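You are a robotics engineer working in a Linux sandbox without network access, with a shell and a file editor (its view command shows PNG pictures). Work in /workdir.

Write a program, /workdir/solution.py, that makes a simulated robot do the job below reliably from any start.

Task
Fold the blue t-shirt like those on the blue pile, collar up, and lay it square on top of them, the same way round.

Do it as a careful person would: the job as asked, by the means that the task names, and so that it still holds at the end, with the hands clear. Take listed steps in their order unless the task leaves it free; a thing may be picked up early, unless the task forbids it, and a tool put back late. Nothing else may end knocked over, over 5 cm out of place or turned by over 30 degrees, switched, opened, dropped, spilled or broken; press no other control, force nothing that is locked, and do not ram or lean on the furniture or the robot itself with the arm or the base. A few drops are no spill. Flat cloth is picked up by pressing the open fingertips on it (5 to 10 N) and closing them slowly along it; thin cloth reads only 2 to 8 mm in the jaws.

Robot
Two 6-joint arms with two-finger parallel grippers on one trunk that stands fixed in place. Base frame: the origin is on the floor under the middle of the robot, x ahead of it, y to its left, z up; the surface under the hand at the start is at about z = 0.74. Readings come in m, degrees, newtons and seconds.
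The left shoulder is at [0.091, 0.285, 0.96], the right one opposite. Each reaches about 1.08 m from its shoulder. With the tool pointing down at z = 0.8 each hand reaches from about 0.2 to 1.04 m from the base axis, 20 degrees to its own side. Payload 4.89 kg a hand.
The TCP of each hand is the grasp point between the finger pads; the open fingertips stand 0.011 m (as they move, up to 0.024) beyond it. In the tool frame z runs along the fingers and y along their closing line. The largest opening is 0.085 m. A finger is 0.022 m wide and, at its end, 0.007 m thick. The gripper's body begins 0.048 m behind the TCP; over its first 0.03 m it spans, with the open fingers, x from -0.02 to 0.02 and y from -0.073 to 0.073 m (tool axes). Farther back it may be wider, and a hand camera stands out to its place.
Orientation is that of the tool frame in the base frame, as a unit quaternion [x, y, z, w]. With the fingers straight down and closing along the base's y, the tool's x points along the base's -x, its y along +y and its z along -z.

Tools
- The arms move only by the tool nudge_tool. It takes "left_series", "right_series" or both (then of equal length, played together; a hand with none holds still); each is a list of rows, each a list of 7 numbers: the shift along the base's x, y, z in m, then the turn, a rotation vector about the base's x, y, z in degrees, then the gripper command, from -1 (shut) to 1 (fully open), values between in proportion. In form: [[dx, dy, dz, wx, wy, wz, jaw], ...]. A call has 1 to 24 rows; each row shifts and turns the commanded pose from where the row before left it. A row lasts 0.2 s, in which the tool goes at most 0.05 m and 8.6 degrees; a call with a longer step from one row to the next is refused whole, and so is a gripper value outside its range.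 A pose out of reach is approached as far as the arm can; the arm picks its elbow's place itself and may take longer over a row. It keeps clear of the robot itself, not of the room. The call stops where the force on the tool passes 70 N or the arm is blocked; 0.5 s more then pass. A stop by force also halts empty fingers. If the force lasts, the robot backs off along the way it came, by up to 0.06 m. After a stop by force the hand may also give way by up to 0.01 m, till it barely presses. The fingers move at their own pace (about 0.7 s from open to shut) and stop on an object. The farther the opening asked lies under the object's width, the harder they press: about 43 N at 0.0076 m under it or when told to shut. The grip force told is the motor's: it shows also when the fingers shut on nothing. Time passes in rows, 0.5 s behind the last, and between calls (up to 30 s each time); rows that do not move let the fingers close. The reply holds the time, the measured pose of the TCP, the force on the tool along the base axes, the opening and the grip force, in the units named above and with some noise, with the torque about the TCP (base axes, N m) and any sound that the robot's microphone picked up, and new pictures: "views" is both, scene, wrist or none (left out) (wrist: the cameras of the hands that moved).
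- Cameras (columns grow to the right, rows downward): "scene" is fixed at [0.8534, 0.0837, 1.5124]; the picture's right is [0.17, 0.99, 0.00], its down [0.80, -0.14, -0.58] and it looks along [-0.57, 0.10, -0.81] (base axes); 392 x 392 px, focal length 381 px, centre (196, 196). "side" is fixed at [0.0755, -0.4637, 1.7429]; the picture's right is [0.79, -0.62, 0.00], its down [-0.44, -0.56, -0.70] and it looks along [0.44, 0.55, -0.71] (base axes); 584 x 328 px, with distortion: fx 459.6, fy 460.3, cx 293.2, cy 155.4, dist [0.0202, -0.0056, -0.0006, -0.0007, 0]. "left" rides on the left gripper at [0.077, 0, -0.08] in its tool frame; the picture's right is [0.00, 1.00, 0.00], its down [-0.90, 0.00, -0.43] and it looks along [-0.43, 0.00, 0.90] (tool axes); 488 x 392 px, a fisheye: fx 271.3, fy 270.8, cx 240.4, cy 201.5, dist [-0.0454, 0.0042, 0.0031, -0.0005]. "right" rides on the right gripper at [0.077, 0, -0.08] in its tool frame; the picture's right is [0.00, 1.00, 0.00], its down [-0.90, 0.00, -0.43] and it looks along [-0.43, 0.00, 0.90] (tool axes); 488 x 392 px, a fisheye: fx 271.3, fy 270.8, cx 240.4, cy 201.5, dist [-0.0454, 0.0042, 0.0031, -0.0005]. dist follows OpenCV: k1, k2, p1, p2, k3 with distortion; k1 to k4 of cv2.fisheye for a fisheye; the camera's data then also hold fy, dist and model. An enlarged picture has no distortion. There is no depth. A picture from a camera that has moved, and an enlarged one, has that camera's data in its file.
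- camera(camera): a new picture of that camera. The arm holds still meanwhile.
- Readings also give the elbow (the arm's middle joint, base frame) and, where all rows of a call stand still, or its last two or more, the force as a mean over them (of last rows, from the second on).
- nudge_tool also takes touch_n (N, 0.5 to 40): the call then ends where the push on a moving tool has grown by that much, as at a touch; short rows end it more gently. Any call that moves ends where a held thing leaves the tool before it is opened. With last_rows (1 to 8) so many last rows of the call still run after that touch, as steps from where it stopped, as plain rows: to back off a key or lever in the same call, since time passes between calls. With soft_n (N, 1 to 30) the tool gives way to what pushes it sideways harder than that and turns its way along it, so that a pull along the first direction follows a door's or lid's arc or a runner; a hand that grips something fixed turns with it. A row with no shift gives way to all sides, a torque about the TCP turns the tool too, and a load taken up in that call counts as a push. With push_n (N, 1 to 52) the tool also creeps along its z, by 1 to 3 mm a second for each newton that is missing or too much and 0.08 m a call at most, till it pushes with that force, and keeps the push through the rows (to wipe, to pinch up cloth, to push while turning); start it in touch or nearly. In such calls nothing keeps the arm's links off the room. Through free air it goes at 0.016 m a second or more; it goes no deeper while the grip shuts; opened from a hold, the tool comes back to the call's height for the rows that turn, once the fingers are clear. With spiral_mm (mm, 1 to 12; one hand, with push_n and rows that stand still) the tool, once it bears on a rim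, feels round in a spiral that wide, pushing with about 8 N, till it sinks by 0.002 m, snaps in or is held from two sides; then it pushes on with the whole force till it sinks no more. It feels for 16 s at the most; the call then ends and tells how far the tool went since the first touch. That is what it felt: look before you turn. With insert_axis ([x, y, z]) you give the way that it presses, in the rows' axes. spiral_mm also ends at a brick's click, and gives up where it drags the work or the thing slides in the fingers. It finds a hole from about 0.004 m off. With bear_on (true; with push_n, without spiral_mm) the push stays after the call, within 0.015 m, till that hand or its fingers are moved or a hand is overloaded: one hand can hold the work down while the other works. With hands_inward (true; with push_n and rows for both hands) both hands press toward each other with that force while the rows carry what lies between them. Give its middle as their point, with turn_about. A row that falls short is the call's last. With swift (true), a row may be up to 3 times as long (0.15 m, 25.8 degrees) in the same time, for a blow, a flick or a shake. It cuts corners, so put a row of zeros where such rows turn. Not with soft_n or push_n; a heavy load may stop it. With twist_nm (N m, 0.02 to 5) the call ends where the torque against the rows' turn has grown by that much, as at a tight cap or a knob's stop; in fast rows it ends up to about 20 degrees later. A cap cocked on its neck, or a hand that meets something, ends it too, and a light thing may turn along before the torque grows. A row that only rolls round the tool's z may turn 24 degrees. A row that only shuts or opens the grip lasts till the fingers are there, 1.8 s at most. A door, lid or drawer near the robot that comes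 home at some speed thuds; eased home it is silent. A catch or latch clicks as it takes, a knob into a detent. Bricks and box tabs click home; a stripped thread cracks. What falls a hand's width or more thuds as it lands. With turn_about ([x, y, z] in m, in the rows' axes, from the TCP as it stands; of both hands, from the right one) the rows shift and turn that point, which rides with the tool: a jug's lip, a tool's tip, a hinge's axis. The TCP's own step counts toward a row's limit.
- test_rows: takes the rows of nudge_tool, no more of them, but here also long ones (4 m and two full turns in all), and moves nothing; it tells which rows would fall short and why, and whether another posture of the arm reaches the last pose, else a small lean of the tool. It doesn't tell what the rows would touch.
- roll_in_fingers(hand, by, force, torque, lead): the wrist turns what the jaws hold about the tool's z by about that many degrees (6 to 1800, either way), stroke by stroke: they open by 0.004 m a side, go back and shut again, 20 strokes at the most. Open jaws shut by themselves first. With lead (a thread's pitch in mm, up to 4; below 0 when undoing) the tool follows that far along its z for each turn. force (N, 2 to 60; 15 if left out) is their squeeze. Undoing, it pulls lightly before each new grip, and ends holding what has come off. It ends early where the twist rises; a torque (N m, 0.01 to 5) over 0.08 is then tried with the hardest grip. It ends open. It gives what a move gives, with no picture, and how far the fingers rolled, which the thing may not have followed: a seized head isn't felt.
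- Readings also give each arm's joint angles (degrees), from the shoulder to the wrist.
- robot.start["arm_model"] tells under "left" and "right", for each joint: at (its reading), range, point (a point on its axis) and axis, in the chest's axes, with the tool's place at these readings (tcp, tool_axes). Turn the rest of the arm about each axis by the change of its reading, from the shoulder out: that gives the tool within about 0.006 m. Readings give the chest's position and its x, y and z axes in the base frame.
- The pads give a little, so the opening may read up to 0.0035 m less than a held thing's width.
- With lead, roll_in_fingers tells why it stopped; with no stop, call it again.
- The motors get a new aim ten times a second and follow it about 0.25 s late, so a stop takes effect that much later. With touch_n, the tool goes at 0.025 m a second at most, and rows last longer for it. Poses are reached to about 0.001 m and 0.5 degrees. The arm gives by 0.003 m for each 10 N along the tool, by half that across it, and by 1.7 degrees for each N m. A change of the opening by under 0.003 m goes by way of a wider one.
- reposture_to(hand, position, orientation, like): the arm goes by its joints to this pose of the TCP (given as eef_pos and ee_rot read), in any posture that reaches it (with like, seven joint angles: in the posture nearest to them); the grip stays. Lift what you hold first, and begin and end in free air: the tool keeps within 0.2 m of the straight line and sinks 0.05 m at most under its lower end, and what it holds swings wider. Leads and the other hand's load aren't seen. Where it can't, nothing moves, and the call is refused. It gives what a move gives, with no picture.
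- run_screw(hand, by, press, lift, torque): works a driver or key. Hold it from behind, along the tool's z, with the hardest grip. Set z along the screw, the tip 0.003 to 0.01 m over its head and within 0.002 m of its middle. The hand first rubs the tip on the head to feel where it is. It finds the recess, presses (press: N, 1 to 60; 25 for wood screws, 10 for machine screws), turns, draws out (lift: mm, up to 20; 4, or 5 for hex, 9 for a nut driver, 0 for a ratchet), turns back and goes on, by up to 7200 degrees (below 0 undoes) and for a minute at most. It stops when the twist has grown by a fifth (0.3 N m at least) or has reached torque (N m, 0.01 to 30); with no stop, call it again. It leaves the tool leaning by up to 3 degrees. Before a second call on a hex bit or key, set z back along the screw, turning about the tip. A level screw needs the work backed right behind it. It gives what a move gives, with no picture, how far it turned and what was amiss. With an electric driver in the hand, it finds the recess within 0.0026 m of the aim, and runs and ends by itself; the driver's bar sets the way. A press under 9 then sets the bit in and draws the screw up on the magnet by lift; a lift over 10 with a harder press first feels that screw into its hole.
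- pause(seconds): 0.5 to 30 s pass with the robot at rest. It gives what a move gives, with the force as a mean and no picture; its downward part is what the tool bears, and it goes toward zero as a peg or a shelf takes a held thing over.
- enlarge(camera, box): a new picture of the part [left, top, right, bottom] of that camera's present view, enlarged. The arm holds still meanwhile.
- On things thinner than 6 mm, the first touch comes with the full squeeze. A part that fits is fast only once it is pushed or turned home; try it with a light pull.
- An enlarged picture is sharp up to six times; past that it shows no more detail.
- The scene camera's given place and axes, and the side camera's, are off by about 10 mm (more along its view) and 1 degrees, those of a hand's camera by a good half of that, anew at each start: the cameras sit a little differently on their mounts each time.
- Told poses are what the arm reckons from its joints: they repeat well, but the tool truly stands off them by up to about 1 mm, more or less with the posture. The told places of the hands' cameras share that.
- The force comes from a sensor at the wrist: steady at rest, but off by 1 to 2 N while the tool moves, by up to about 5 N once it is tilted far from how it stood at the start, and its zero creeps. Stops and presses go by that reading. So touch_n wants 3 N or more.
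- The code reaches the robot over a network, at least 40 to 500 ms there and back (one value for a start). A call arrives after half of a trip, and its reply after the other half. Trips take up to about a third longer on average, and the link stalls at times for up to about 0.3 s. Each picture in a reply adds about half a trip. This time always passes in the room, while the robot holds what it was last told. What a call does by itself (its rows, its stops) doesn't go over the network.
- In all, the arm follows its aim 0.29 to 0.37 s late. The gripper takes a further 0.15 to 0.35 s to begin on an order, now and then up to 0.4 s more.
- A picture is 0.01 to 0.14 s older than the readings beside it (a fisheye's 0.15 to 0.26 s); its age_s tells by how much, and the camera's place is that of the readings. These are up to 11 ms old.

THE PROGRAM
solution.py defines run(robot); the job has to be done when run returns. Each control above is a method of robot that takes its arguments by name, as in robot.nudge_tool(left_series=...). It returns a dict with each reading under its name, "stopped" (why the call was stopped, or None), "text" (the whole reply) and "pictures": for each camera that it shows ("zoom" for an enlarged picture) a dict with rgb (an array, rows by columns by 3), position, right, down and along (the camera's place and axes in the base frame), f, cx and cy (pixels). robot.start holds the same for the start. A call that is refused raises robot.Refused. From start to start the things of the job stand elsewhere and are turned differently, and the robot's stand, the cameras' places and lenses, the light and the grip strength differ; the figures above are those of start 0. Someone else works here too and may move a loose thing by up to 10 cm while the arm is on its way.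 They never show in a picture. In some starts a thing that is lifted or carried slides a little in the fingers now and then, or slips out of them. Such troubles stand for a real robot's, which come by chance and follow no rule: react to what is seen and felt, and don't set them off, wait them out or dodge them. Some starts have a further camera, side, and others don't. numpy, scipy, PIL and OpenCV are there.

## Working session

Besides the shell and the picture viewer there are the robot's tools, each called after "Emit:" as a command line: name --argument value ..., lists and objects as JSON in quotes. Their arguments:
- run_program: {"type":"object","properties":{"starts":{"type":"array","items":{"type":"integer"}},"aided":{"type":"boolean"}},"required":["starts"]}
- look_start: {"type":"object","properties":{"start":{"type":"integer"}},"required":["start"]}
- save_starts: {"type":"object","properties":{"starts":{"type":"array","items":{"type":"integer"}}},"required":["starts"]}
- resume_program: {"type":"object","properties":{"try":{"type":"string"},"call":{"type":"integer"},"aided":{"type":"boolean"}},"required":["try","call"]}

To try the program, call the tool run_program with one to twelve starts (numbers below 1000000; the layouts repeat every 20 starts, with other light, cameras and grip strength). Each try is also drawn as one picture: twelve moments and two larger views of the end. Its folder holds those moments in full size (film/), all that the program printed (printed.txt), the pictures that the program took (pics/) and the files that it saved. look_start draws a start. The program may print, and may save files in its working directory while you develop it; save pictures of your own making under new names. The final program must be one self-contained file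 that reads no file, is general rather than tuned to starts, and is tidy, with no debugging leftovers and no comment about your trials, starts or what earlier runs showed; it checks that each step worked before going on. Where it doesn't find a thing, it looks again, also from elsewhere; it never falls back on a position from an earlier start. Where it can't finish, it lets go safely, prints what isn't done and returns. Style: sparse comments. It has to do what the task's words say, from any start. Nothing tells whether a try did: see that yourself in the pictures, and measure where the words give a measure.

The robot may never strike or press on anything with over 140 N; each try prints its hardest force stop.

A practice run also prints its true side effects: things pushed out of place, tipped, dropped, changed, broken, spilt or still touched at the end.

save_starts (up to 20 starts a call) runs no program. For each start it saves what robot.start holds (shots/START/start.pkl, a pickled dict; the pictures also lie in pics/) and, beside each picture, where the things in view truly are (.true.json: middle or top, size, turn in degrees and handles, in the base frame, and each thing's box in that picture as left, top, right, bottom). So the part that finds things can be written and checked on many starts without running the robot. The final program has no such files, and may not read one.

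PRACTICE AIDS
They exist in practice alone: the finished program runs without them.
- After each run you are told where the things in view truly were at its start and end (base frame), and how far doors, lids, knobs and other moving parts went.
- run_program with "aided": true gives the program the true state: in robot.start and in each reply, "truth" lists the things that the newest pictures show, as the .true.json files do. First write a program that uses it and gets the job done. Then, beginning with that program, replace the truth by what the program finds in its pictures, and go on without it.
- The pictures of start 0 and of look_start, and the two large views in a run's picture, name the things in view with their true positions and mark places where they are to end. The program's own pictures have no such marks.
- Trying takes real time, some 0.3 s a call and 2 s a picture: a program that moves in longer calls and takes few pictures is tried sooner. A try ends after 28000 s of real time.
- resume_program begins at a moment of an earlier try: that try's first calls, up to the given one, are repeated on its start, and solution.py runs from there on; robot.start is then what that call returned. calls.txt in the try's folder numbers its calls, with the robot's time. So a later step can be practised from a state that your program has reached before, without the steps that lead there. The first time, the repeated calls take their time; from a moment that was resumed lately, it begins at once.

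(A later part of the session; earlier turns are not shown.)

```bash
cd /workdir; cat src/b_vision.py
```

```text
# ---------------------------------------------------------------- seeing

CELL = 0.002
CORNER = np.array([0.08, -0.50])
GRID = np.stack(np.meshgrid(np.arange(540), np.arange(680), indexing="ij"), -1) * CELL + CORNER


def disc(radius):
    size = 2 * int(round(radius)) + 1
    return cv2.getStructuringElement(cv2.MORPH_ELLIPSE, (size, size))


def grow(mask, radius):
    return cv2.dilate(mask.astype(np.uint8), disc(radius)) > 0


def shrink(mask, radius):
    return cv2.erode(mask.astype(np.uint8), disc(radius)) > 0


def blobs(mask):
    labels, count = ndimage.label(mask)
    sizes = np.bincount(labels.ravel())[1:]
    return [labels == k + 1 for k in np.argsort(-sizes)[:6]]


def area(mask):
    return mask.sum() * CELL ** 2


def outline(mask):
    contours, _ = cv2.findContours(mask.astype(np.uint8), cv2.RETR_EXTERNAL, cv2.CHAIN_APPROX_NONE)
    return max(contours, key=len)[:, 0, ::-1] * CELL + CORNER


def lookup(grid, xy):
    index = np.rint((np.asarray(xy) - CORNER) / CELL).astype(int)
    index = np.clip(index, 0, np.array(grid.shape) - 1)
    return grid[index[..., 0], index[..., 1]]


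class View:
    """A fisheye picture, sorted into blue cloth, its yellow print and the table."""

    def __init__(self, hand, pic, tool, mounts):
        self.hand, self.pic, self.tool, self.mounts = hand, pic, tool, mounts
        rgb = cv2.GaussianBlur(np.asarray(pic["rgb"], np.float32), (0, 0), 0.8)
        tint = np.log((rgb[..., 2] + 4) / (rgb[..., 0] + 4))
        green = np.log((rgb[..., 1] + 4) / (rgb[..., 0] + 4))
        wood = (tint < -0.08) & (tint > -0.55) & (green > -0.3) & (rgb[..., 0] > 50)
        level, dark = -0.25, 50
        if wood.sum() > 2000:
            counts, edges = np.histogram(tint[wood], 47, (-0.55, -0.08))
            level = edges[ndimage.gaussian_filter1d(counts.astype(float), 2).argmax()] + 0.005
            dark = 0.42 * np.median(rgb[wood, 0])
        self.tint = tint - level
        self.blue = grow(shrink((self.tint > 0.8) & (rgb[..., 2] > 24), 1), 1)
        self.table = grow(shrink((abs(self.tint) < 0.16) & (rgb[..., 0] > dark), 2), 2)
        self.yellow = grow(shrink((self.tint < -0.25) & (green > -0.3) & (rgb[..., 0] > 60), 1), 1)
        self.cloth = (self.tint > 0.52) & grow(self.blue, 2) | grow(self.yellow, 5)

    def camera(self, mount=None):
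        mount = self.mounts[self.hand] if mount is None else mount
        axes = np.array([self.pic[k] for k in ("right", "down", "along")], float).T
        return self.pic["position"] + axes @ mount[3:], axes @ Rot.from_rotvec(mount[:3]).as_matrix()

    def distort(self, theta):
        return 1 + theta ** 2 * np.polyval(np.asarray(self.pic["dist"])[3::-1], theta ** 2)

    def project(self, points, mount=None):
        position, axes = self.camera(mount)
        p = (points - position) @ axes
        r = np.hypot(p[..., 0], p[..., 1]) + 1e-9
        theta = np.minimum(np.arctan2(r, p[..., 2]), 1.5)
        scale = (theta * self.distort(theta) / r)[..., None]
        return p[..., :2] * scale * [self.pic["f"], self.pic["fy"]] + [self.pic["cx"] - 0.5, self.pic["cy"] - 0.5]

    def rays(self, pixels):
        q = (pixels + 0.5 - [self.pic["cx"], self.pic["cy"]]) / [self.pic["f"], self.pic["fy"]]
        r = theta = np.linalg.norm(q, axis=1) + 1e-9
        for _ in range(6):
            theta = r / self.distort(theta)
        return np.column_stack([q * (np.sin(theta) / r)[:, None], np.cos(theta)])

    def land(self, rays, z, mount=None):
        position, axes = self.camera(mount)
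        d = rays @ axes.T
        return position[:2] + d[:, :2] * ((z - position[2]) / np.minimum(d[:, 2], -1e-3))[:, None]

    def sample(self, image, xy, z):
        uv = self.project(np.dstack([xy, np.full(xy.shape[:2], z)])).astype(np.float32)
        return cv2.remap(image.astype(np.float32), uv[..., 0], uv[..., 1], cv2.INTER_LINEAR)

    def votes(self, z):
        """Seen from above: 1 for cloth, -1 for bare table, 0 where neither shows."""
        bare = grow(self.table, 2) & ~self.cloth
        return self.sample(self.cloth.astype(np.float32) - bare, GRID, z)

    def edge_rays(self):
        """Rays to the places where cloth meets the table."""
        fine = cv2.resize(self.tint.astype(np.float32), None, fx=3, fy=3, interpolation=cv2.INTER_LINEAR)
        contours, _ = cv2.findContours((fine > 0.52).astype(np.uint8), cv2.RETR_LIST, cv2.CHAIN_APPROX_NONE)
        points = np.vstack([np.zeros((0, 2), int)] + [c[::3, 0] for c in contours if len(c) > 90])
        good = grow(self.blue, 3) & grow(self.table, 4)
        good[:4] = good[-4:] = good[:, :4] = good[:, -4:] = False
        points = points[good[points[:, 1] // 3, points[:, 0] // 3]]
        return self.rays((points + 0.5) / 3 - 0.5)


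def cloth_map(views, z):
    votes = sum(view.votes(z) for view in views)
    return ndimage.binary_fill_holes(grow(shrink(votes > 0.01, 1), 1))


def missing(view, mask, z):
    """Where the view shows bare table well inside the mask."""
    return shrink(mask, 0.008 / CELL) & grow(shrink(view.votes(z) < -0.5, 3), 3)


def surplus(view, mask, z):
    """Where the view shows cloth well outside the mask."""
    return ~grow(mask, 0.012 / CELL) & (view.votes(z) > 0.5)


def split_pile(mask):
    """The largest piece of cloth and the rest, parted also where they touch."""
    cores = blobs(shrink(mask, 0.05 / CELL))
    if len(cores) < 2:
        return None, None
    distance = [ndimage.distance_transform_edt(~core) * CELL for core in cores[:2]]
    pile = mask & (distance[1] < 0.075) & (distance[1] < distance[0])
    return blobs(mask & ~pile)[0], blobs(pile)[0]


def finger_misfit(views):
    """Finds the open fingertips in one camera; returns their miss in pixels as a function of its mount."""
    w, y, z = 0.011, 0.043, 0.0093
    edges = [([w, y + 0.003, z], [w, y + 0.006, z]), ([-w, y, z - 0.008], [-w, y, z - 0.028]),
             ([w, y + FINGER, z - 0.002], [w, y + FINGER, z - 0.008]), ([0.008, y, z], [-0.006, y, z])]
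    view, (tcp, rot) = views[0], views[0].tool
    image = np.log(np.max([np.max(v.pic["rgb"], axis=2) for v in views], axis=0).astype(np.float32) + 60)
    points, normals = [], []
    for side in (1, -1):
        inside = view.project(tcp + rot.apply([0, side * (y + 0.003), 0]), np.zeros(6))
        for ends in edges:
            line = tcp + rot.apply(np.linspace(*ends, 5) * [1, side, 1])
            pixels = view.project(line, np.zeros(6))
            normal = unit(heading(pixels[-1] - pixels[0]) + 90)
            points.append(line)
            normals.append([normal * np.sign(normal @ (pixels[2] - inside))] * 5)
    points, normals = np.vstack(points), np.vstack(normals)

    def contrast(pixels, reach):
        ahead, behind = (np.moveaxis((pixels + s * reach * normals)[..., ::-1], -1, 0) for s in (1, -1))
        return ndimage.map_coordinates(image, ahead, order=1) - ndimage.map_coordinates(image, behind, order=1)

    shifts = np.mgrid[-18:19, -18:19, -18:19].reshape(3, -1, 1).transpose(1, 2, 0) * 0.001
    trials = view.project(points + shifts, np.zeros(6))
    pixels = trials[np.clip(contrast(trials, 2.5), -0.3, 0.4).sum(1).argmax()]
    steps = np.linspace(-3.5, 3.5, 29)
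    rise = np.maximum(contrast(pixels + steps[:, None, None] * normals, 1), 1e-3) ** 4
    pixels = pixels + (steps @ rise / rise.sum(0))[:, None] * normals
    return lambda mount: ((view.project(points, mount) - pixels) * normals).sum(1)


def calibrate(views, region, z):
    """Fits the cameras' mounts to their fingertips and so that a flat outline is the same in all views."""
    mounts = views[0].mounts
    rays = [view.edge_rays() for view in views]
    rays = [r[lookup(region, view.land(r, z))] for view, r in zip(views, rays)]
    used = [(view, r) for view, r in zip(views, rays) if len(r) > 100]
    if {view.hand for view, _ in used} != set(HANDS):
        return np.inf
    fingers = [finger_misfit([view for view in views if view.hand == hand]) for hand in HANDS]
    spread = np.tile([0.012] * 3 + [0.006] * 3, 2)

    def landed(x):
        x = dict(zip(HANDS, (x * spread).reshape(2, 6)))
        return [view.land(r, z, x[view.hand]) for view, r in used]

    def misses(x, pairs):
        p = landed(x)
        return np.concatenate([((p[i][a] - p[j][b]) * n).sum(1) for i, j, a, b, n in pairs])

    def costs(x, pairs):
        tips = [misfit(mount) for misfit, mount in zip(fingers, (x * spread).reshape(2, 6))]
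        return np.concatenate([misses(x, pairs) / 0.002, *tips, x * 0.7])

    x = np.zeros(12)
    for gate in (0.03, 0.015, 0.008, 0.005):
        points, pairs = landed(x), []
        for j, target in enumerate(points):
            tree = cKDTree(target)
            near = target[tree.query(target, 9)[1]]
            near -= near.mean(1, keepdims=True)
            normals = np.linalg.eigh(near.transpose(0, 2, 1) @ near)[1][..., 0]
            for i in range(j):
                a = np.arange(0, len(points[i]), 4)
                gap, b = tree.query(points[i][a])
                pairs.append((i, j, a[gap < gate], b[gap < gate], normals[b[gap < gate]]))
        x = least_squares(costs, x, args=(pairs,), loss="soft_l1", max_nfev=15).x
    mounts.update(zip(HANDS, (x * spread).reshape(2, 6)))
    points = landed(x)
    gaps = [cKDTree(np.vstack(points[:i] + points[i + 1:])).query(p)[0] for i, p in enumerate(points)]
    return max(np.percentile(gap, 70) for gap in gaps)


def table_limits(views):
    """How far the table goes ahead and to the left; walls may stand beyond."""
    seen = sum(view.sample(view.table, GRID, TABLE_Z) for view in views)
    top = blobs(shrink(seen > 0.5, 4))[0]
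    ends = [np.where(top, GRID[..., k], -1).max(axis=k) for k in (0, 1)]
    return np.array([np.percentile(e[e > -1], 70) for e in ends]) + 4 * CELL


def surface_height(views, region):
    """The level at which the print on a piece of cloth agrees between the views."""
    xy = GRID[region][None, ::2]
    levels = np.arange(TABLE_Z, TABLE_Z + 0.13, 0.002)
    scores = []
    for z in levels:
        prints = np.array([view.sample(view.yellow, xy, z) for view in views])
        plain = np.array([view.sample(view.blue, xy, z) for view in views])
        same = (prints.sum(0) ** 2 - (prints ** 2).sum(0)).sum()
        scores.append(same / (same + 4 * (prints.sum(0) * plain.sum(0)).sum() + prints.sum() + 1))
    return levels[np.argmax(scores)] if max(scores) > 0.25 else None


class Box:
    """The rectangle that best matches an outline; its frame sits in the middle."""

    def __init__(self, mask, yaw):
        self.mask, self.points = mask, outline(mask)
        centre, _, angle = cv2.minAreaRect(self.points.astype(np.float32))
        self.frame = Frame(centre, yaw + wrap(angle - yaw, 90))
        for _ in range(3):
            uv = self.frame.local(self.points)
            self.length, self.width = np.ptp(uv, axis=0)
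            left, right = self.edge(1), self.edge(-1)
            ends = [np.percentile(uv[s * uv[:, 0] > 0.4 * self.length, 0], 50 + 25 * s) for s in (-1, 1)]
            self.length, self.width = ends[1] - ends[0], left[1] - right[1]
            self.taper = (left[0] - right[0]) * self.length
            slope, middle = (left + right) / 2
            self.frame = Frame(self.frame.world([np.mean(ends), middle]), self.frame.yaw + heading([1, slope]))
        self.fill = area(mask) / (self.length * self.width)
        self.overhang = (abs(self.frame.local(self.points)) - [self.length / 2, self.width / 2]).max()

    def edge(self, side):
        u, v = self.frame.local(self.points).T
        on = (abs(u) < 0.36 * self.length) & (side * v > 0)
        return np.polyfit(u[on], v[on], 1)

    def collar_yaw(self):
        """The direction of the side that is least straight."""
        def waviness(yaw):
            u, v = Frame(self.frame.origin, yaw).local(self.points).T
            on = (u > 0) & (abs(v) < 0.38 * self.width)
            return np.std(u[on] - np.polyval(np.polyfit(v[on], u[on], 2), v[on]))

        return max(self.frame.yaw + 90 * np.arange(-1, 3), key=waviness)


class Shirt:
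    """The outline of the open shirt; its frame sits in the middle of the hem."""

    def __init__(self, mask):
        self.mask, points = mask, outline(mask)
        centre = GRID[mask].mean(0)
        tree = cKDTree(points)

        def asymmetry(yaw):
            frame = Frame(centre, yaw)
            return tree.query(frame.world(frame.local(points[::4]) * [1, -1]))[0].mean()

        yaw = min(np.arange(-90, 90, 2.0), key=asymmetry)
        yaw = min(yaw + np.arange(-2, 2, 0.1), key=asymmetry)
        self.asymmetry = asymmetry(yaw)
        u, v = Frame(centre, yaw).local(points).T
        if u[abs(v).argmax()] < 0:
            yaw, u, v = wrap(yaw + 180), -u, -v
        hem = np.median(u[u < u.min() + 0.012]) - CELL
        self.frame = Frame(centre + hem * unit(yaw), yaw)
        self.shape = self.frame.local(points)
        self.length = self.shape[:, 0].max() + CELL

    def shoulder(self, v):
        """How far the shoulder lies below the collar's tips at that distance from the middle."""
        return self.length - self.shape[abs(abs(self.shape[:, 1]) - v) < 0.004, 0].max()

    def corners(self, side):
        """The outermost points of the cloth on that side, at the sleeve and at the hem; v counts outward."""
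        uv = self.frame.local(outline(self.mask)) * [1, side]
        u = np.interp(uv[:, 0], [uv[:, 0].min(), uv[:, 0].max()], [0, 1])
        top, bottom = uv[u > 0.65], uv[u < 0.3]
        return top[(top @ [0.25, 1]).argmax()], bottom[(bottom @ [-0.7, 1]).argmax()] + [-CELL, CELL]

    def follow(self, mask, side):
        """Moves the frame to where the shirt now lies, going by the side that was left alone."""
        own = self.frame.local(outline(self.mask))
        own = own[side * own[:, 1] > 0]
        points = outline(mask)
        tree, fits = cKDTree(points), []
        uv = self.frame.local(points)
        moved = [(uv[:, 0].min() + uv[:, 0].max() - self.length) / 2,
                 side * ((side * uv[:, 1]).max() - (side * own[:, 1]).max())]
        for frame in (self.frame, Frame(self.frame.world(moved), self.frame.yaw)):
            for _ in range(60):
                gap, index = tree.query(frame.world(own))
                keep = gap < max(0.008, 2.5 * np.percentile(gap, 75))
                a, b = own[keep], points[index[keep]]
                m = (a - a.mean(0)).T @ (b - b.mean(0))
                yaw = heading([m[0, 0] + m[1, 1], m[0, 1] - m[1, 0]])
                frame = Frame(b.mean(0) - Frame([0, 0], yaw).world(a.mean(0)), yaw)
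            fits.append((np.percentile(gap, 85), frame))
        self.mask, self.frame = mask, min(fits, key=lambda fit: fit[0])[1]
```

```bash
cd /workdir; cat dev/mk.sh; ls dev; cat dev/e22.py; cat dev/e24.py; ls runs | tail -5
```

```text
#!/bin/bash
cd /workdir; cat src/*.py dev/dbg.py > solution.py
[ -n "$2" ] && echo "STATE = $(cat $2)" >> solution.py
cat dev/$1.py >> solution.py; python3 -m py_compile solution.py
base.py
big.py
crop.py
d_job_flipcarry.py
dbg.py
e1.py
e10.py
e11.py
e12.py
e13.py
e14.py
e15.py
e16.py
e17.py
e18.py
e2.py
e20.py
e21.py
e22.py
e23.py
e24.py
e25.py
e3.py
e4.py
e5.py
e6.py
e7.py
e8.py
e9.py
ends.py
ext.py
f1.py
f2.py
f3.py
f4.py
geo.py
kin.py
lay.py
layouts.json
lg.sh
mk.sh
off.py
pick.py
sheet.py
t1.py
t10.py
t11.py
t12.py
t13.py
t14.py
t15.py
t2.py
t3.py
t4.py
t5.py
t6.py
t7.py
t8.py
t9.py
tf.py
tl.py
tv.py

def after(name, f):
    orig = getattr(Job, name)
    def w(self, *a, **k):
        r = orig(self, *a, **k); f(self, r, *a); return r
    setattr(Job, name, w)
after("survey", lambda j, r: (LOG("limits", j.arms.limits, "top", j.pile_top), dump(j, "s0")))
after("find_pile", lambda j, r: LOG("pile", show(j.pile)))
after("find_packet", lambda j, r, *a: (LOG("packet", r, show(j.packet)), dump(j, "s4" if abs(j.packet.frame.yaw) > 90 else "s3")))
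after("find_shirt", lambda j, r, *a: LOG("shirt", R3(j.shirt.frame.origin), round(j.shirt.frame.yaw, 1), R3(j.shirt.corners(-1)), R3(j.shirt.corners(1))))
after("fold_side", lambda j, r, side: (side > 0 and LOG("strip", show(Box(j.shirt.mask, 0))), dump(j, "s2" if side > 0 else "s1")))
after("in_place", lambda j, r, *a: r or LOG("MOVED"))
after("pile_in_place", lambda j, r: r or LOG("MOVED PILE"))
after("lay_over", lambda j, r, *a: r or LOG("MOVED/FAILED lay_over"))
JOB = []
after("__init__", lambda j, r, *a: JOB.append(j))
_carry = Arms.carry
def carry(self, paths):
    r = _carry(self, paths)
    if len(paths) == 2 and len(paths["left"]) == 6 and paths["left"][-1][1] > 0.33 and paths["left"][-1][2] > 0.79:
        JOB[0].look(["right"]); dump(JOB[0], "s5")
    return r
Arms.carry = carry
def peek(j):
    j.arms.travel({**Arms.REST, "left": pose(j.pile.frame.origin + [0.02, -0.01], j.pile_top + 0.2, 0, (18, -12))}); j.look(["left"])
after("stack", lambda j, r: (JOB.append(j.pile), dump(j, "s6")))

def down(j):
    F = JOB[1].frame
    p = j.arms.roomiest((pose(F.world([0.025, 0]) + [dx, -a], 0.97, F.yaw, 25.5 * F.axes[0]) for a in (0, .02, .04, .06, .08, .1, .13) for dx in (0, -.03, .03)), lambda p: {"left": [p]})
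    j.arms.travel({**Arms.REST, "left": p})
    r = j.robot.enlarge(camera="left", box=[70, 30, 410, 370])
    z = r["pictures"]["zoom"]
    LOG("ZOOM", {k: (np.array(v).tolist()) for k, v in z.items() if k != "rgb"}, z["rgb"].shape)
    for t in r.get("truth") or []: LOG("   ALL", t)
_inspect = Job.inspect
def inspect(j):
    try: _inspect(j)
    except GiveUp as e: print("INSPECT", e)
    dump(j, "s7"); down(j)
Job.inspect = inspect

def after(name, f):
    orig = getattr(Job, name)
    def w(self, *a, **k):
        r = orig(self, *a, **k); f(self, r, *a); return r
    setattr(Job, name, w)
after("survey", lambda j, r: (LOG("limits", j.arms.limits, "top", j.pile_top), dump(j, "s0")))
after("find_pile", lambda j, r: LOG("pile", show(j.pile)))
after("find_packet", lambda j, r, *a: (LOG("packet", r, show(j.packet)), dump(j, "s4" if abs(j.packet.frame.yaw) > 90 else "s3")))
after("find_shirt", lambda j, r, *a: LOG("shirt", R3(j.shirt.frame.origin), round(j.shirt.frame.yaw, 1), R3(j.shirt.corners(-1)), R3(j.shirt.corners(1))))
after("fold_side", lambda j, r, side: (side > 0 and LOG("strip", show(Box(j.shirt.mask, 0))), dump(j, "s2" if side > 0 else "s1")))
after("in_place", lambda j, r, *a: r or LOG("MOVED"))
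after("pile_in_place", lambda j, r: r or LOG("MOVED PILE"))
after("lay_over", lambda j, r, *a: r or LOG("MOVED/FAILED lay_over"))
JOB = []
after("__init__", lambda j, r, *a: JOB.append(j))
_carry = Arms.carry
def carry(self, paths):
    r = _carry(self, paths)
    if len(paths) == 2 and len(paths["left"]) == 6 and paths["left"][-1][1] > 0.33 and paths["left"][-1][2] > 0.79:
        JOB[0].look(["right"]); dump(JOB[0], "s5")
    return r
Arms.carry = carry
def peek(j):
    j.arms.travel({**Arms.REST, "left": pose(j.pile.frame.origin + [0.02, -0.01], j.pile_top + 0.2, 0, (18, -12))}); j.look(["left"])
after("stack", lambda j, r: (JOB.append(j.pile), dump(j, "s6")))

def down(j):
    F = JOB[1].frame
    p = j.arms.roomiest((pose(F.world([0.025, 0]) + [dx, -a], 0.97, F.yaw, 25.5 * F.axes[0]) for a in (0, .02, .04, .06, .08, .1, .13) for dx in (0, -.03, .03)), lambda p: {"left": [p]})
    j.arms.travel({**Arms.REST, "left": p})
    r = j.robot.enlarge(camera="left", box=[125, 75, 375, 325])
    z = r["pictures"]["zoom"]
    LOG("ZOOM", {k: (np.array(v).tolist()) for k, v in z.items() if k != "rgb"}, z["rgb"].shape)
    for t in r.get("truth") or []: LOG("   ALL", t)
_inspect = Job.inspect
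def inspect(j):
    try: _inspect(j)
    except GiveUp as e: print("INSPECT", e)
    dump(j, "s7"); down(j)
Job.inspect = inspect

PILES = [[0.497, 0.495], [0.454, 0.545], [0.353, 0.444], [0.571, 0.452], [0.484, 0.4], [0.442, 0.458], [0.398, 0.418], [0.537, 0.415], [0.455, 0.395], [0.471, 0.42], [0.377, 0.427], [0.401, 0.429], [0.617, 0.508], [0.52, 0.424], [0.382, 0.373], [0.344, 0.5], [0.512, 0.444], [0.497, 0.395], [0.432, 0.392], [0.508, 0.496]]
def smooth(j):
    path = j.arms.roomiest(spread_plans(j.pile, j.pile_top), lambda plan: plan)["left"]
    for part in (path[:26], path[26:]):
        down(j)
        j.arms.travel({**Arms.REST, "left": part[0]}); j.arms.follow({"left": part}, 0.02)
Job.smooth = smooth

FAULTS = {0: ("miss", 1, "left"), 1: ("slip", 1, "lift", "left", 5), 3: ("slip", 2, "lay", "right", 3), 4: ("slip", 3, "lift", "right", 5),
          5: ("slip", 3, "lay", "left", 3), 6: ("slip", 4, "lift", "left", 3), 8: ("slip", 4, "lift", "right", 12), 9: ("move", 1), 11: ("move", 3), 14: ("move", 4), 18: ("pile",), 19: ("miss", 4, "right")}
F = {}; N = [0]
def shifted(mask, d): return np.roll(mask, np.rint(np.array(d) / CELL).astype(int), (0, 1))
def pick(j, r):
    F["f"] = FAULTS.get(int(np.linalg.norm(np.array(PILES) - j.pile.frame.origin, axis=1).argmin()), ("none",)); LOG("FAULT", F)
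after("survey", pick)
def fire(*key):
    if F["f"][:len(key)] == key:
        f = F["f"]; F["f"] = ("done",); LOG("FIRE", f); return f
def before(name, f):
    orig = getattr(Job, name)
    def w(self, *a, **k):
        f(self, *a); return orig(self, *a, **k)
    setattr(Job, name, w)
def mislead(j, d):
    j.shirt.mask = shifted(j.shirt.mask, d); j.shirt.frame = Frame(j.shirt.frame.origin + d, j.shirt.frame.yaw)
def at_side(j, side):
    N[0] = 1 if side < 0 else 2
    if fire("move", N[0]): mislead(j, [0.04, 0.06])
def at_hem(j):
    N[0] = 3
    if fire("move", 3): mislead(j, [0.06, 0.0])
def at_stack(j):
    N[0] = 4
    if fire("move", 4): j.packet = Box(shifted(j.packet.mask, [-0.04, -0.07]), j.packet.frame.yaw)
before("fold_side", at_side); before("fold_hem", at_hem); before("stack", at_stack)
def moved_pile(j, r):
    if N[0] == 4:
        if fire("pile"): j.pile = Box(shifted(j.pile.mask, [0.05, -0.03]), j.pile.frame.yaw)
after("find_pile", moved_pile)
_pinch = Job.pinch; PHASE = [""]
def pinch(j, grips):
    f = fire("miss", N[0]); PHASE[0] = "lift"
    if f:
        g = grips[f[2]]; spot = g.spot; g.spot = spot + (g.gap + 0.01) * g.out
        j.arms.follow({h: [x.pose(0.07)] for h, x in grips.items()})
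    r = _pinch(j, grips)
    if f: g.spot = spot
    return r
Job.pinch = pinch
_carry2 = Arms.carry
def carry2(self, paths):
    f = fire("slip", N[0], PHASE[0]); PHASE[0] = {"lift": "lay"}.get(PHASE[0], "")
    if not f: return _carry2(self, paths)
    h, k = f[3:]
    _carry2(self, {x: p[:k] for x, p in paths.items()})
    p = self.pose(h); q = changed(p, gap=0.04); q2 = q.copy(); q2[:3] -= 0.025 * rotation(p).apply(UP)
    self.follow({h: [q, q, q, q2, q2, changed(q2, gap=0), changed(q2, gap=0), changed(q2, gap=0)]})
    JOB[0].look()
    return False
Arms.carry = carry2
029_start5
029_start6
029_start8
029_start9
030_start11
```

```bash
cd /workdir; cat dev/dbg.py; ls runs/028_*; head -c 1500 runs/028_start45/calls.txt; echo; grep -h -i "pinch\|gap" runs/028_*/printed.txt | head -20
```

```text
import time, pickle
T0 = time.time()
def LOG(*a):
    with open("log.txt", "a") as f: print(*a, file=f)
_send = Arms.send
def send(self, rows, **o):
    try: _send(self, rows, **o)
    finally:
        l = self.state
        LOG(f"[{l['time']:.1f}|{time.time()-T0:.0f}] n{len(next(iter(rows.values())))}{'P' if 'push_n' in o else ''}", *[f"{h[0]}:{np.round(self.pose(h)[:3],3).tolist()}{np.round(self.pose(h)[3:6]).astype(int).tolist()} F{l[h+'_wrist_force'][1:]} g{l[h+'_finger_gap']*1000:.1f}/{l[h+'_grip_force']:.0f}" for h in rows], l["stopped"] or "",
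            *[x for x in l["text"].split("\n") if not x.startswith(("left_", "right_", "chest", "time", "left joints", "right joints", "truth"))])
Arms.send = send
def R3(x): return np.round(np.array(x, float), 3).tolist()
def show(b): return f"c{R3(b.frame.origin)} yaw{b.frame.yaw:.1f} L{b.length:.3f} W{b.width:.3f} taper{b.taper:.3f} fill{b.fill:.2f} over{b.overhang:.3f}"
CAMS = {}
def zoom(job, P, size=0.2, cam="scene"):
    if cam not in CAMS: CAMS[cam] = (job.robot.start.get("pictures") or {}).get(cam) or job.robot.camera(camera=cam)["pictures"][cam]
    p = CAMS[cam]; d = np.array(P) - p["position"]; H, W = p["rgb"].shape[:2]
    u, v = p["cx"] + p["f"] * (d @ p["right"]) / (d @ p["along"]), p["cy"] + p["f"] * (d @ p["down"]) / (d @ p["along"])
    r = min(max(size / 2 * p["f"] / np.linalg.norm(d), 20), H / 2 - 1)
    u = np.clip(u, r, W - r); v = np.clip(v, r, H - r)
    return job.robot.enlarge(camera=cam, box=[int(u - r), int(v - r), int(u + r), int(v + r)])
def look(self, hands=HANDS):
    out = []; seen = set()
    for hand in hands:
        r = self.robot.camera(camera=hand)
        for t in r.get("truth") or []:
            if t["name"] == "blue t-shirt" and not seen: seen.add(1); LOG("   TRUTH", {k: v for k, v in t.items() if k not in ("name", "box", "centre")})
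        out.append(View(hand, r["pictures"][hand], self.arms.tool(hand), self.mounts))
    return out
Job.look = look
def dump(job, name):
    import json
    s = job.shirt; p = job.pile
    json.dump(dict(mounts={h: m.tolist() for h, m in job.mounts.items()}, limits=job.arms.limits.tolist(), top=float(job.pile_top), shape=np.round(s.shape, 4).tolist(), frame=[*s.frame.origin, s.frame.yaw], pile=np.round(p.points, 4).tolist(), gap=job.arms.gap, t=job.arms.state["time"]), open(name + ".json", "w"))
    LOG("DUMP", name, job.arms.state["time"])
def restore(robot, d):
    job = Job(robot)
    if "left_eef_pos" not in robot.start: job.arms.state = robot.pause(seconds=0.5)
    def fill(P):
        m = np.zeros(GRID.shape[:2], np.uint8); cv2.fillPoly(m, [np.rint((np.array(P) - CORNER) / CELL).astype(np.int32)[:, ::-1].copy()], 1); return m > 0
    job.mounts.update({h: np.array(m) for h, m in d["mounts"].items()}); job.arms.limits = np.array(d["limits"]); job.pile_top = d["top"]; job.arms.gap = d["gap"]
    job.shirt = Shirt(fill(Frame(d["frame"][:2], d["frame"][2]).world(d["shape"]))); job.pile = Box(fill(d["pile"]), 0)
    return job
WATCH = []
_follow = Arms.follow
def follow(self, paths, *a, **o):
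    _follow(self, paths, *a, **o)
    for w in WATCH: w()
Arms.follow = follow
def eye(job, cams=("left", "right"), size=0.4):
    def w():
        for c in cams:
            if c in HANDS: job.look([c])
            elif c == "scene" or "side" in job.robot.start["pictures"] or "side" in CAMS: zoom(job, job.arms.pose("left")[:3] - [0, 0, 0.03], size, c)
    return w
runs/028_start100:
calls.txt
film
film.png
log.txt
pics
printed.txt
s0.json
s1.json
s2.json
s3.json
s4.json
s5.json
s6.json
s7.json
solution.py

runs/028_start1222:
calls.txt
film
film.png
log.txt
pics
printed.txt
s0.json
s1.json
s2.json
s3.json
s4.json
s5.json
s6.json
s7.json
solution.py

runs/028_start20015:
calls.txt
film
film.png
log.txt
pics
printed.txt
s0.json
s1.json
s2.json
s3.json
s4.json
s5.json
s6.json
s7.json
solution.py

runs/028_start333336:
calls.txt
film
film.png
log.txt
pics
printed.txt
s0.json
s1.json
s2.json
s3.json
s4.json
s5.json
s6.json
s7.json
solution.py

runs/028_start3344:
calls.txt
film
film.png
log.txt
pics
printed.txt
s0.json
s1.json
s2.json
s3.json
s4.json
s5.json
s6.json
s7.json
solution.py

runs/028_start45:
calls.txt
film
film.png
log.txt
pics
printed.txt
s0.json
s1.json
s2.json
s3.json
s4.json
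s5.json
s6.json
s7.json
solution.py

runs/028_start470:
calls.txt
film
film.png
log.txt
pics
printed.txt
s0.json
s1.json
s2.json
s3.json
s4.json
s5.json
s6.json
s7.json
solution.py

runs/028_start5666:
calls.txt
film
film.png
log.txt
pics
printed.txt
s0.json
s1.json
s2.json
s3.json
s4.json
s5.json
s6.json
s7.json
solution.py

runs/028_start61212:
calls.txt
film
film.png
log.txt
pics
printed.txt
s0.json
s1.json
s2.json
s3.json
s4.json
s5.json
s6.json
s7.json
solution.py

runs/028_start707:
calls.txt
film
film.png
log.txt
pics
printed.txt
s0.json
s1.json
s2.json
s3.json
s4.json
s5.json
s6.json
s7.json
solution.py

runs/028_start8813:
calls.txt
film
film.png
log.txt
pics
printed.txt
s0.json
s1.json
s2.json
s3.json
s4.json
s5.json
s6.json
s7.json
solution.py

runs/028_start919:
calls.txt
film
film.png
log.txt
pics
printed.txt
s0.json
s1.json
s2.json
s3.json
s4.json
s5.json
s6.json
s7.json
solution.py
1 2.7 s nudge_tool
2 3.0 s camera
3 3.5 s camera
4 7.2 s nudge_tool
5 7.5 s camera
6 8.0 s camera
7 12.0 s nudge_tool
8 12.3 s camera
9 12.8 s camera
10 17.6 s nudge_tool
11 17.9 s camera
12 23.1 s nudge_tool
13 23.5 s camera
14 24.0 s camera
15 25.7 s nudge_tool
16 27.7 s nudge_tool
17 30.1 s nudge_tool
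18 32.8 s nudge_tool
19 35.1 s nudge_tool
20 38.1 s nudge_tool
21 41.2 s nudge_tool
22 41.5 s camera
23 42.0 s camera
24 45.9 s nudge_tool
25 46.3 s camera
26 46.7 s camera
27 48.4 s nudge_tool
28 50.4 s nudge_tool
29 53.5 s nudge_tool
30 56.1 s nudge_tool
31 58.7 s nudge_tool
32 61.5 s nudge_tool
33 64.5 s nudge_tool
34 64.8 s camera
35 65.3 s camera
36 70.0 s nudge_tool
37 70.3 s camera
38 70.8 s camera
39 72.5 s nudge_tool
40 74.5 s nudge_tool
41 76.8 s nudge_tool
42 81.0 s nudge_tool
43 83.8 s nudge_tool
44 86.7 s nudge_tool
45 91.1 s nudge_tool
46 91.5 s camera
47 91.9 s camera
48 96.2 s nudge_tool
49 96.5 s camera
50 98.1 s nudge_tool
51 100.2 s nudge_tool
52 102.2 s nudge_tool
53 104.1 s nudge_tool
54 110.0 s nudge_tool
55 111.3 s nudge_tool
56 113.2 s nudge_tool
57 117.6 s nudge_tool
58 118.0 s camera
59 118.4 s camera
60 121.7 s nudge_tool
61 122.0 s camera
62 129.4 s nudge_tool
63 130.8 s nudge_tool
64 131.2 s camera
65 131.7 s camera
66 133.4 s nudge_tool
67 135.4 s nudge_tool
68 137.3 s nudge_tool
69 140.4 s nudge_tool
70 146.2 s nudge_tool
71 152.1 s nudge_tool
72 154.3 s nudge_tool
73 154.6 s camera
74 158.2 s nudge_tool
75 158.5 s camera
76 163.5 s nudge_tool
7
```

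```bash
cd /workdir; cat dev/ext.py; cat dev/ends.py; python3 dev/ext.py 029; python3 dev/ext.py 027
```

```text
import sys,glob,re,numpy as np
sys.path.insert(0,'/workdir/dev')
from lay import L
ds=sorted(glob.glob(f'/workdir/runs/{sys.argv[1]}*'),key=lambda d:L[int(d.split('start')[1])%20]['pyaw'])
R=[]
for d in ds:
    n=int(d.split('start')[1]); l=L[n%20]; a=np.radians(l['pyaw']); A=np.array([[np.cos(a),np.sin(a)],[-np.sin(a),np.cos(a)]])
    txt=open(d+'/log.txt').read()
    if 'ZOOM' not in txt: print(n,'-'); continue
    part=txt[txt.rindex('ZOOM'):]
    z=eval(re.search(r'ZOOM (\{.*\})',part)[1]); t=eval(re.search(r"ALL (\{'name': 'blue t.*)",part)[1])
    def land(u,v,h):
        r=np.array(z['right'])*(u-z['cx'])/z['f']+np.array(z['down'])*(v-z['cy'])/z['f']+z['along']
        return ((z['position']+r*(h-z['position'][2])/r[2])[:2]-l['pile'])@A.T*1000
    import cv2; from scipy import ndimage
    im=cv2.imread(sorted(glob.glob(d+'/pics/*zoom.png'))[-1]).astype(float)+4; m=ndimage.binary_opening(ndimage.binary_fill_holes(np.log(im[...,0]/im[...,2])>.62),iterations=2); lb=ndimage.label(m)[0]; k=lb[250,260]; yy,xx=np.nonzero(lb==k); b=[xx.min(),yy.min(),xx.max()+1,yy.max()+1]
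    um,vm=(b[0]+b[2])/2,(b[1]+b[3])/2
    e=[land(um,b[1],.797)[0],land(um,b[3],.795)[0],land(b[0],vm,.795)[1],land(b[2],vm,.795)[1]]
    c=(np.array(t['corners'])[:,:2]-l['pile'])@A.T*1000; nk=(np.array(t['neck'])[:2]-l['pile'])@A.T*1000; ce=(np.array(t['centre'])[:2]-l['pile'])@A.T*1000
    c=c[np.argsort(2*(c[:,0]>0)+(c[:,1]>0))]
    ln=re.findall(r'l:\[.*?\]\[-?\d+, (.*?)\].*r:\[.*?\]\[-?\d+, (.*?)\]',txt[:txt.rindex('DUMP s5')])[-1]
    pk=re.findall(r'packet True c\S+ \S+ yaw(\S+) L(\S+) W(\S+)',txt)[-1]
    pl=re.findall(r'pile c(\[.*?\]) yaw(\S+)',txt[:txt.rindex('DUMP s5')])[-1]; pe=(np.array(eval(pl[0]))-l['pile'])@A.T*1000
    r=[*e,e[1]-e[0],e[3]-e[2],*c[:2,0],c[:2,1].mean(),np.ptp(c[:2,1]),*c[2:,0],c[2:,1].mean(),np.ptp(c[2:,1]),*nk,*ce,t['top_z']*1000-782,*pe,float(pl[1])-l['pyaw']]; R.append(r)
    fmt='u%4.0f..%3.0f v%4.0f..%3.0f L%3.0f W%3.0f | nose u%4.0f,%4.0f v%3.0f w%3.0f | top u%3.0f,%3.0f v%3.0f w%3.0f | neck %3.0f,%3.0f mid %3.0f,%3.0f z%2.0f | pile err %2.0f,%2.0f,%4.1f'
    print('%3d y%3d L%-8s R%-7s'%(n,l['pyaw'],*ln),fmt%tuple(r),*pk)
for f in (np.mean,np.std): print(' '*27,fmt%tuple(f(R,axis=0)))
import sys,glob,cv2,numpy as np,re
run=sys.argv[1]; kind=sys.argv[2]; k=int(sys.argv[3])
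ds=sorted(glob.glob(f'/workdir/runs/{run}*'),key=lambda d:int(d.split('start')[1]))
ims=[]
for d in ds:
    f=sorted(glob.glob(d+f'/pics/*_{kind}.png'))[k]; im=cv2.imread(f)
    if len(sys.argv)>4:
        x,y,r=map(int,sys.argv[4].split(',')); im=im[max(0,y-r):y+r,max(0,x-r):x+r]
    im=cv2.resize(im,(400,400),interpolation=cv2.INTER_CUBIC); cv2.putText(im,d.split('start')[1],(3,20),0,.7,(0,0,255),2); ims.append(im)
while len(ims)%4: ims.append(0*ims[0])
cv2.imwrite('/workdir/my/'+(sys.argv[5] if len(sys.argv)>5 else 's')+'.png',np.vstack([np.hstack(ims[i:i+4]) for i in range(0,len(ims),4)]))
 18 y-17 L11, -8   R20, -43 u-114..120 v-120.. 90 L234 W211 | nose u -96,-111 v-23 w187 | top u 82, 80 v-14 w196 | neck 102, -0 mid -12,-17 z33 | pile err -3, 1, 1.0 181.1 0.224 0.186
  6 y -8 L10, -16  R20, -43 u -97..114 v-108.. 96 L211 W204 | nose u -93,-100 v -5 w187 | top u 91, 82 v -7 w195 | neck 102,-27 mid  -6, -8 z37 | pile err -3, 3, 0.9 181.3 0.221 0.187
8 -
 19 y -5 L10, 0    R20, -43 u-111..106 v -91.. 95 L217 W186 | nose u-106,-105 v  1 w186 | top u 69, 91 v-12 w189 | neck 104, -6 mid -12, -4 z35 | pile err -4, 4, 1.0 171.5 0.226 0.177
1 -
0 -
  9 y  4 L-10, -16 R20, -43 u-103..115 v-104..100 L218 W204 | nose u -99, -88 v  3 w187 | top u 80,100 v-15 w195 | neck  98, -9 mid  -1, -3 z33 | pile err -4, 1, 0.5 179.7 0.228 0.184
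  3 y  8 L10, -16  R0, -52  u-104..115 v-120.. 87 L219 W207 | nose u -91, -97 v -1 w184 | top u 87, 89 v-15 w212 | neck 105,  5 mid  -5, -4 z36 | pile err -4, 1, 0.9 179.4 0.230 0.190
 14 y  8 L11, 0    R20, -43 u-108..120 v-101.. 99 L228 W200 | nose u-103,-120 v -7 w186 | top u 89, 82 v  1 w182 | neck  95,  5 mid -17, -3 z35 | pile err -6, 1, 0.7 175.7 0.229 0.180
  4 y 11 L10, -16  R20, -43 u -99..117 v-105.. 98 L216 W203 | nose u -77,-104 v -4 w180 | top u 94, 75 v -4 w190 | neck  94,  8 mid  -8,  2 z40 | pile err -6, 1, 1.5 178.3 0.213 0.188
11 -
  5 y 15 L10, -16  R20, -43 u-118..120 v-107..113 L238 W219 | nose u -83,-124 v  1 w199 | top u 97, 40 v  9 w229 | neck 110, -9 mid -24, 11 z60 | pile err -3,-0, 0.5 177.3 0.235 0.185
                            u-107..116 v-107.. 97 L223 W204 | nose u -94,-106 v -4 w187 | top u 86, 80 v -7 w198 | neck 101, -4 mid -10, -3 z39 | pile err -4, 1, 0.9
                            u   7..  4 v   9..  7 L  9 W  9 | nose u   9,  11 v  8 w  5 | top u  8, 17 v  8 w 14 | neck   5, 11 mid   7,  7 z 8 | pile err  1, 1, 0.3
 18 y-17 L10, -8   R20, -43 u-118..121 v-117..103 L239 W220 | nose u -83,-117 v-29 w171 | top u 95, 74 v -1 w189 | neck  98, 11 mid  -7,-12 z34 | pile err -3, 1, 1.2 178.7 0.231 0.185
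 12 y-12 L-10, -8  R0, -52  u -98..125 v -99.. 96 L223 W195 | nose u -86, -94 v -6 w182 | top u 90,102 v-16 w184 | neck  96, -4 mid  -0, -3 z34 | pile err -2, 3, 0.4 178.0 0.226 0.181
  8 y -6 L10, -16  R20, -43 u -99..121 v-100..109 L220 W209 | nose u -96,-101 v  8 w187 | top u 92, 90 v  9 w176 | neck 104, 14 mid  -7,  8 z36 | pile err -5, 0, 1.1 180.1 0.226 0.182
 16 y  1 L10, -24  R20, -43 u  -9.. 32 v -44.. 16 L 40 W 61 | nose u -38,  24 v-142 w 23 | top u102, 18 v 76 w  5 | neck  20,-149 mid  28,-41 z211 | pile err -5, 1, 0.6 179.9 0.224 0.176
 15 y  2 L25, -24  R38, -36 u -99..120 v -81..118 L219 W199 | nose u -85,-103 v  6 w184 | top u101, 90 v 19 w177 | neck 106, 22 mid  -5,  8 z41 | pile err -3, 3, 1.1 177.0 0.229 0.186
  1 y  2 L10, -24  R20, -43 u -98..129 v-102..102 L227 W204 | nose u -92,-100 v -6 w181 | top u 89, 89 v -3 w198 | neck 108, 17 mid  -2, -1 z32 | pile err -5, 2, 0.8 180.5 0.230 0.185
  9 y  4 L10, -24  R20, -43 u-100..135 v-118..102 L234 W220 | nose u -27,  44 v-128 w 26 | top u 86, 37 v103 w  2 | neck  41,-79 mid  37,-40 z215 | pile err -4, 1, 0.9 174.9 0.230 0.185
 10 y  7 L10, -30  R20, -43 u-104..111 v-152..120 L215 W271 | nose u -41, -60 v-27 w172 | top u 25, 65 v -5 w194 | neck -13,-38 mid   3,  2 z211 | pile err -5, 3, 0.9 179.7 0.232 0.186
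  3 y  8 L10, -16  R0, -52  u-102..114 v-109.. 80 L217 W188 | nose u -90,-104 v -9 w182 | top u 90,103 v-13 w178 | neck 102,  2 mid  -2, -6 z33 | pile err -3, 0, 0.9 178.7 0.226 0.181
 14 y  8 L10, -8   R20, -43 u -97..127 v-101.. 90 L224 W191 | nose u -90,-101 v-11 w183 | top u 86, 86 v-10 w190 | neck 105,  0 mid  -7, -7 z33 | pile err -6, 1, 0.7 179.9 0.228 0.180
 11 y 11 L10, -30  R20, -43 u-112.. 95 v -87..237 L207 W324 | nose u -74, -20 v 74 w 70 | top u 53, 84 v 12 w125 | neck  72,  2 mid   6, 34 z199 | pile err -7, 1, 1.6 180.6 0.228 0.180
 17 y 20 L-10, -16 R20, -43 u-100..155 v-207..164 L256 W372 | nose u  -0, -54 v-59 w146 | top u 83, 24 v  1 w179 | neck  13,-50 mid  11,-15 z219 | pile err -6, 2, 1.1 179.1 0.231 0.184
                            u -95..115 v-110..111 L210 W221 | nose u -67, -65 v-27 w142 | top u 83, 72 v 14 w150 | neck  71,-21 mid   5, -6 z108 | pile err -4, 2, 0.9
                            u  27.. 29 v  38.. 50 L 53 W 74 | nose u  30,  52 v 57 w 61 | top u 21, 28 v 36 w 68 | neck  42, 49 mid  14, 19 z87 | pile err  1, 1, 0.3
```

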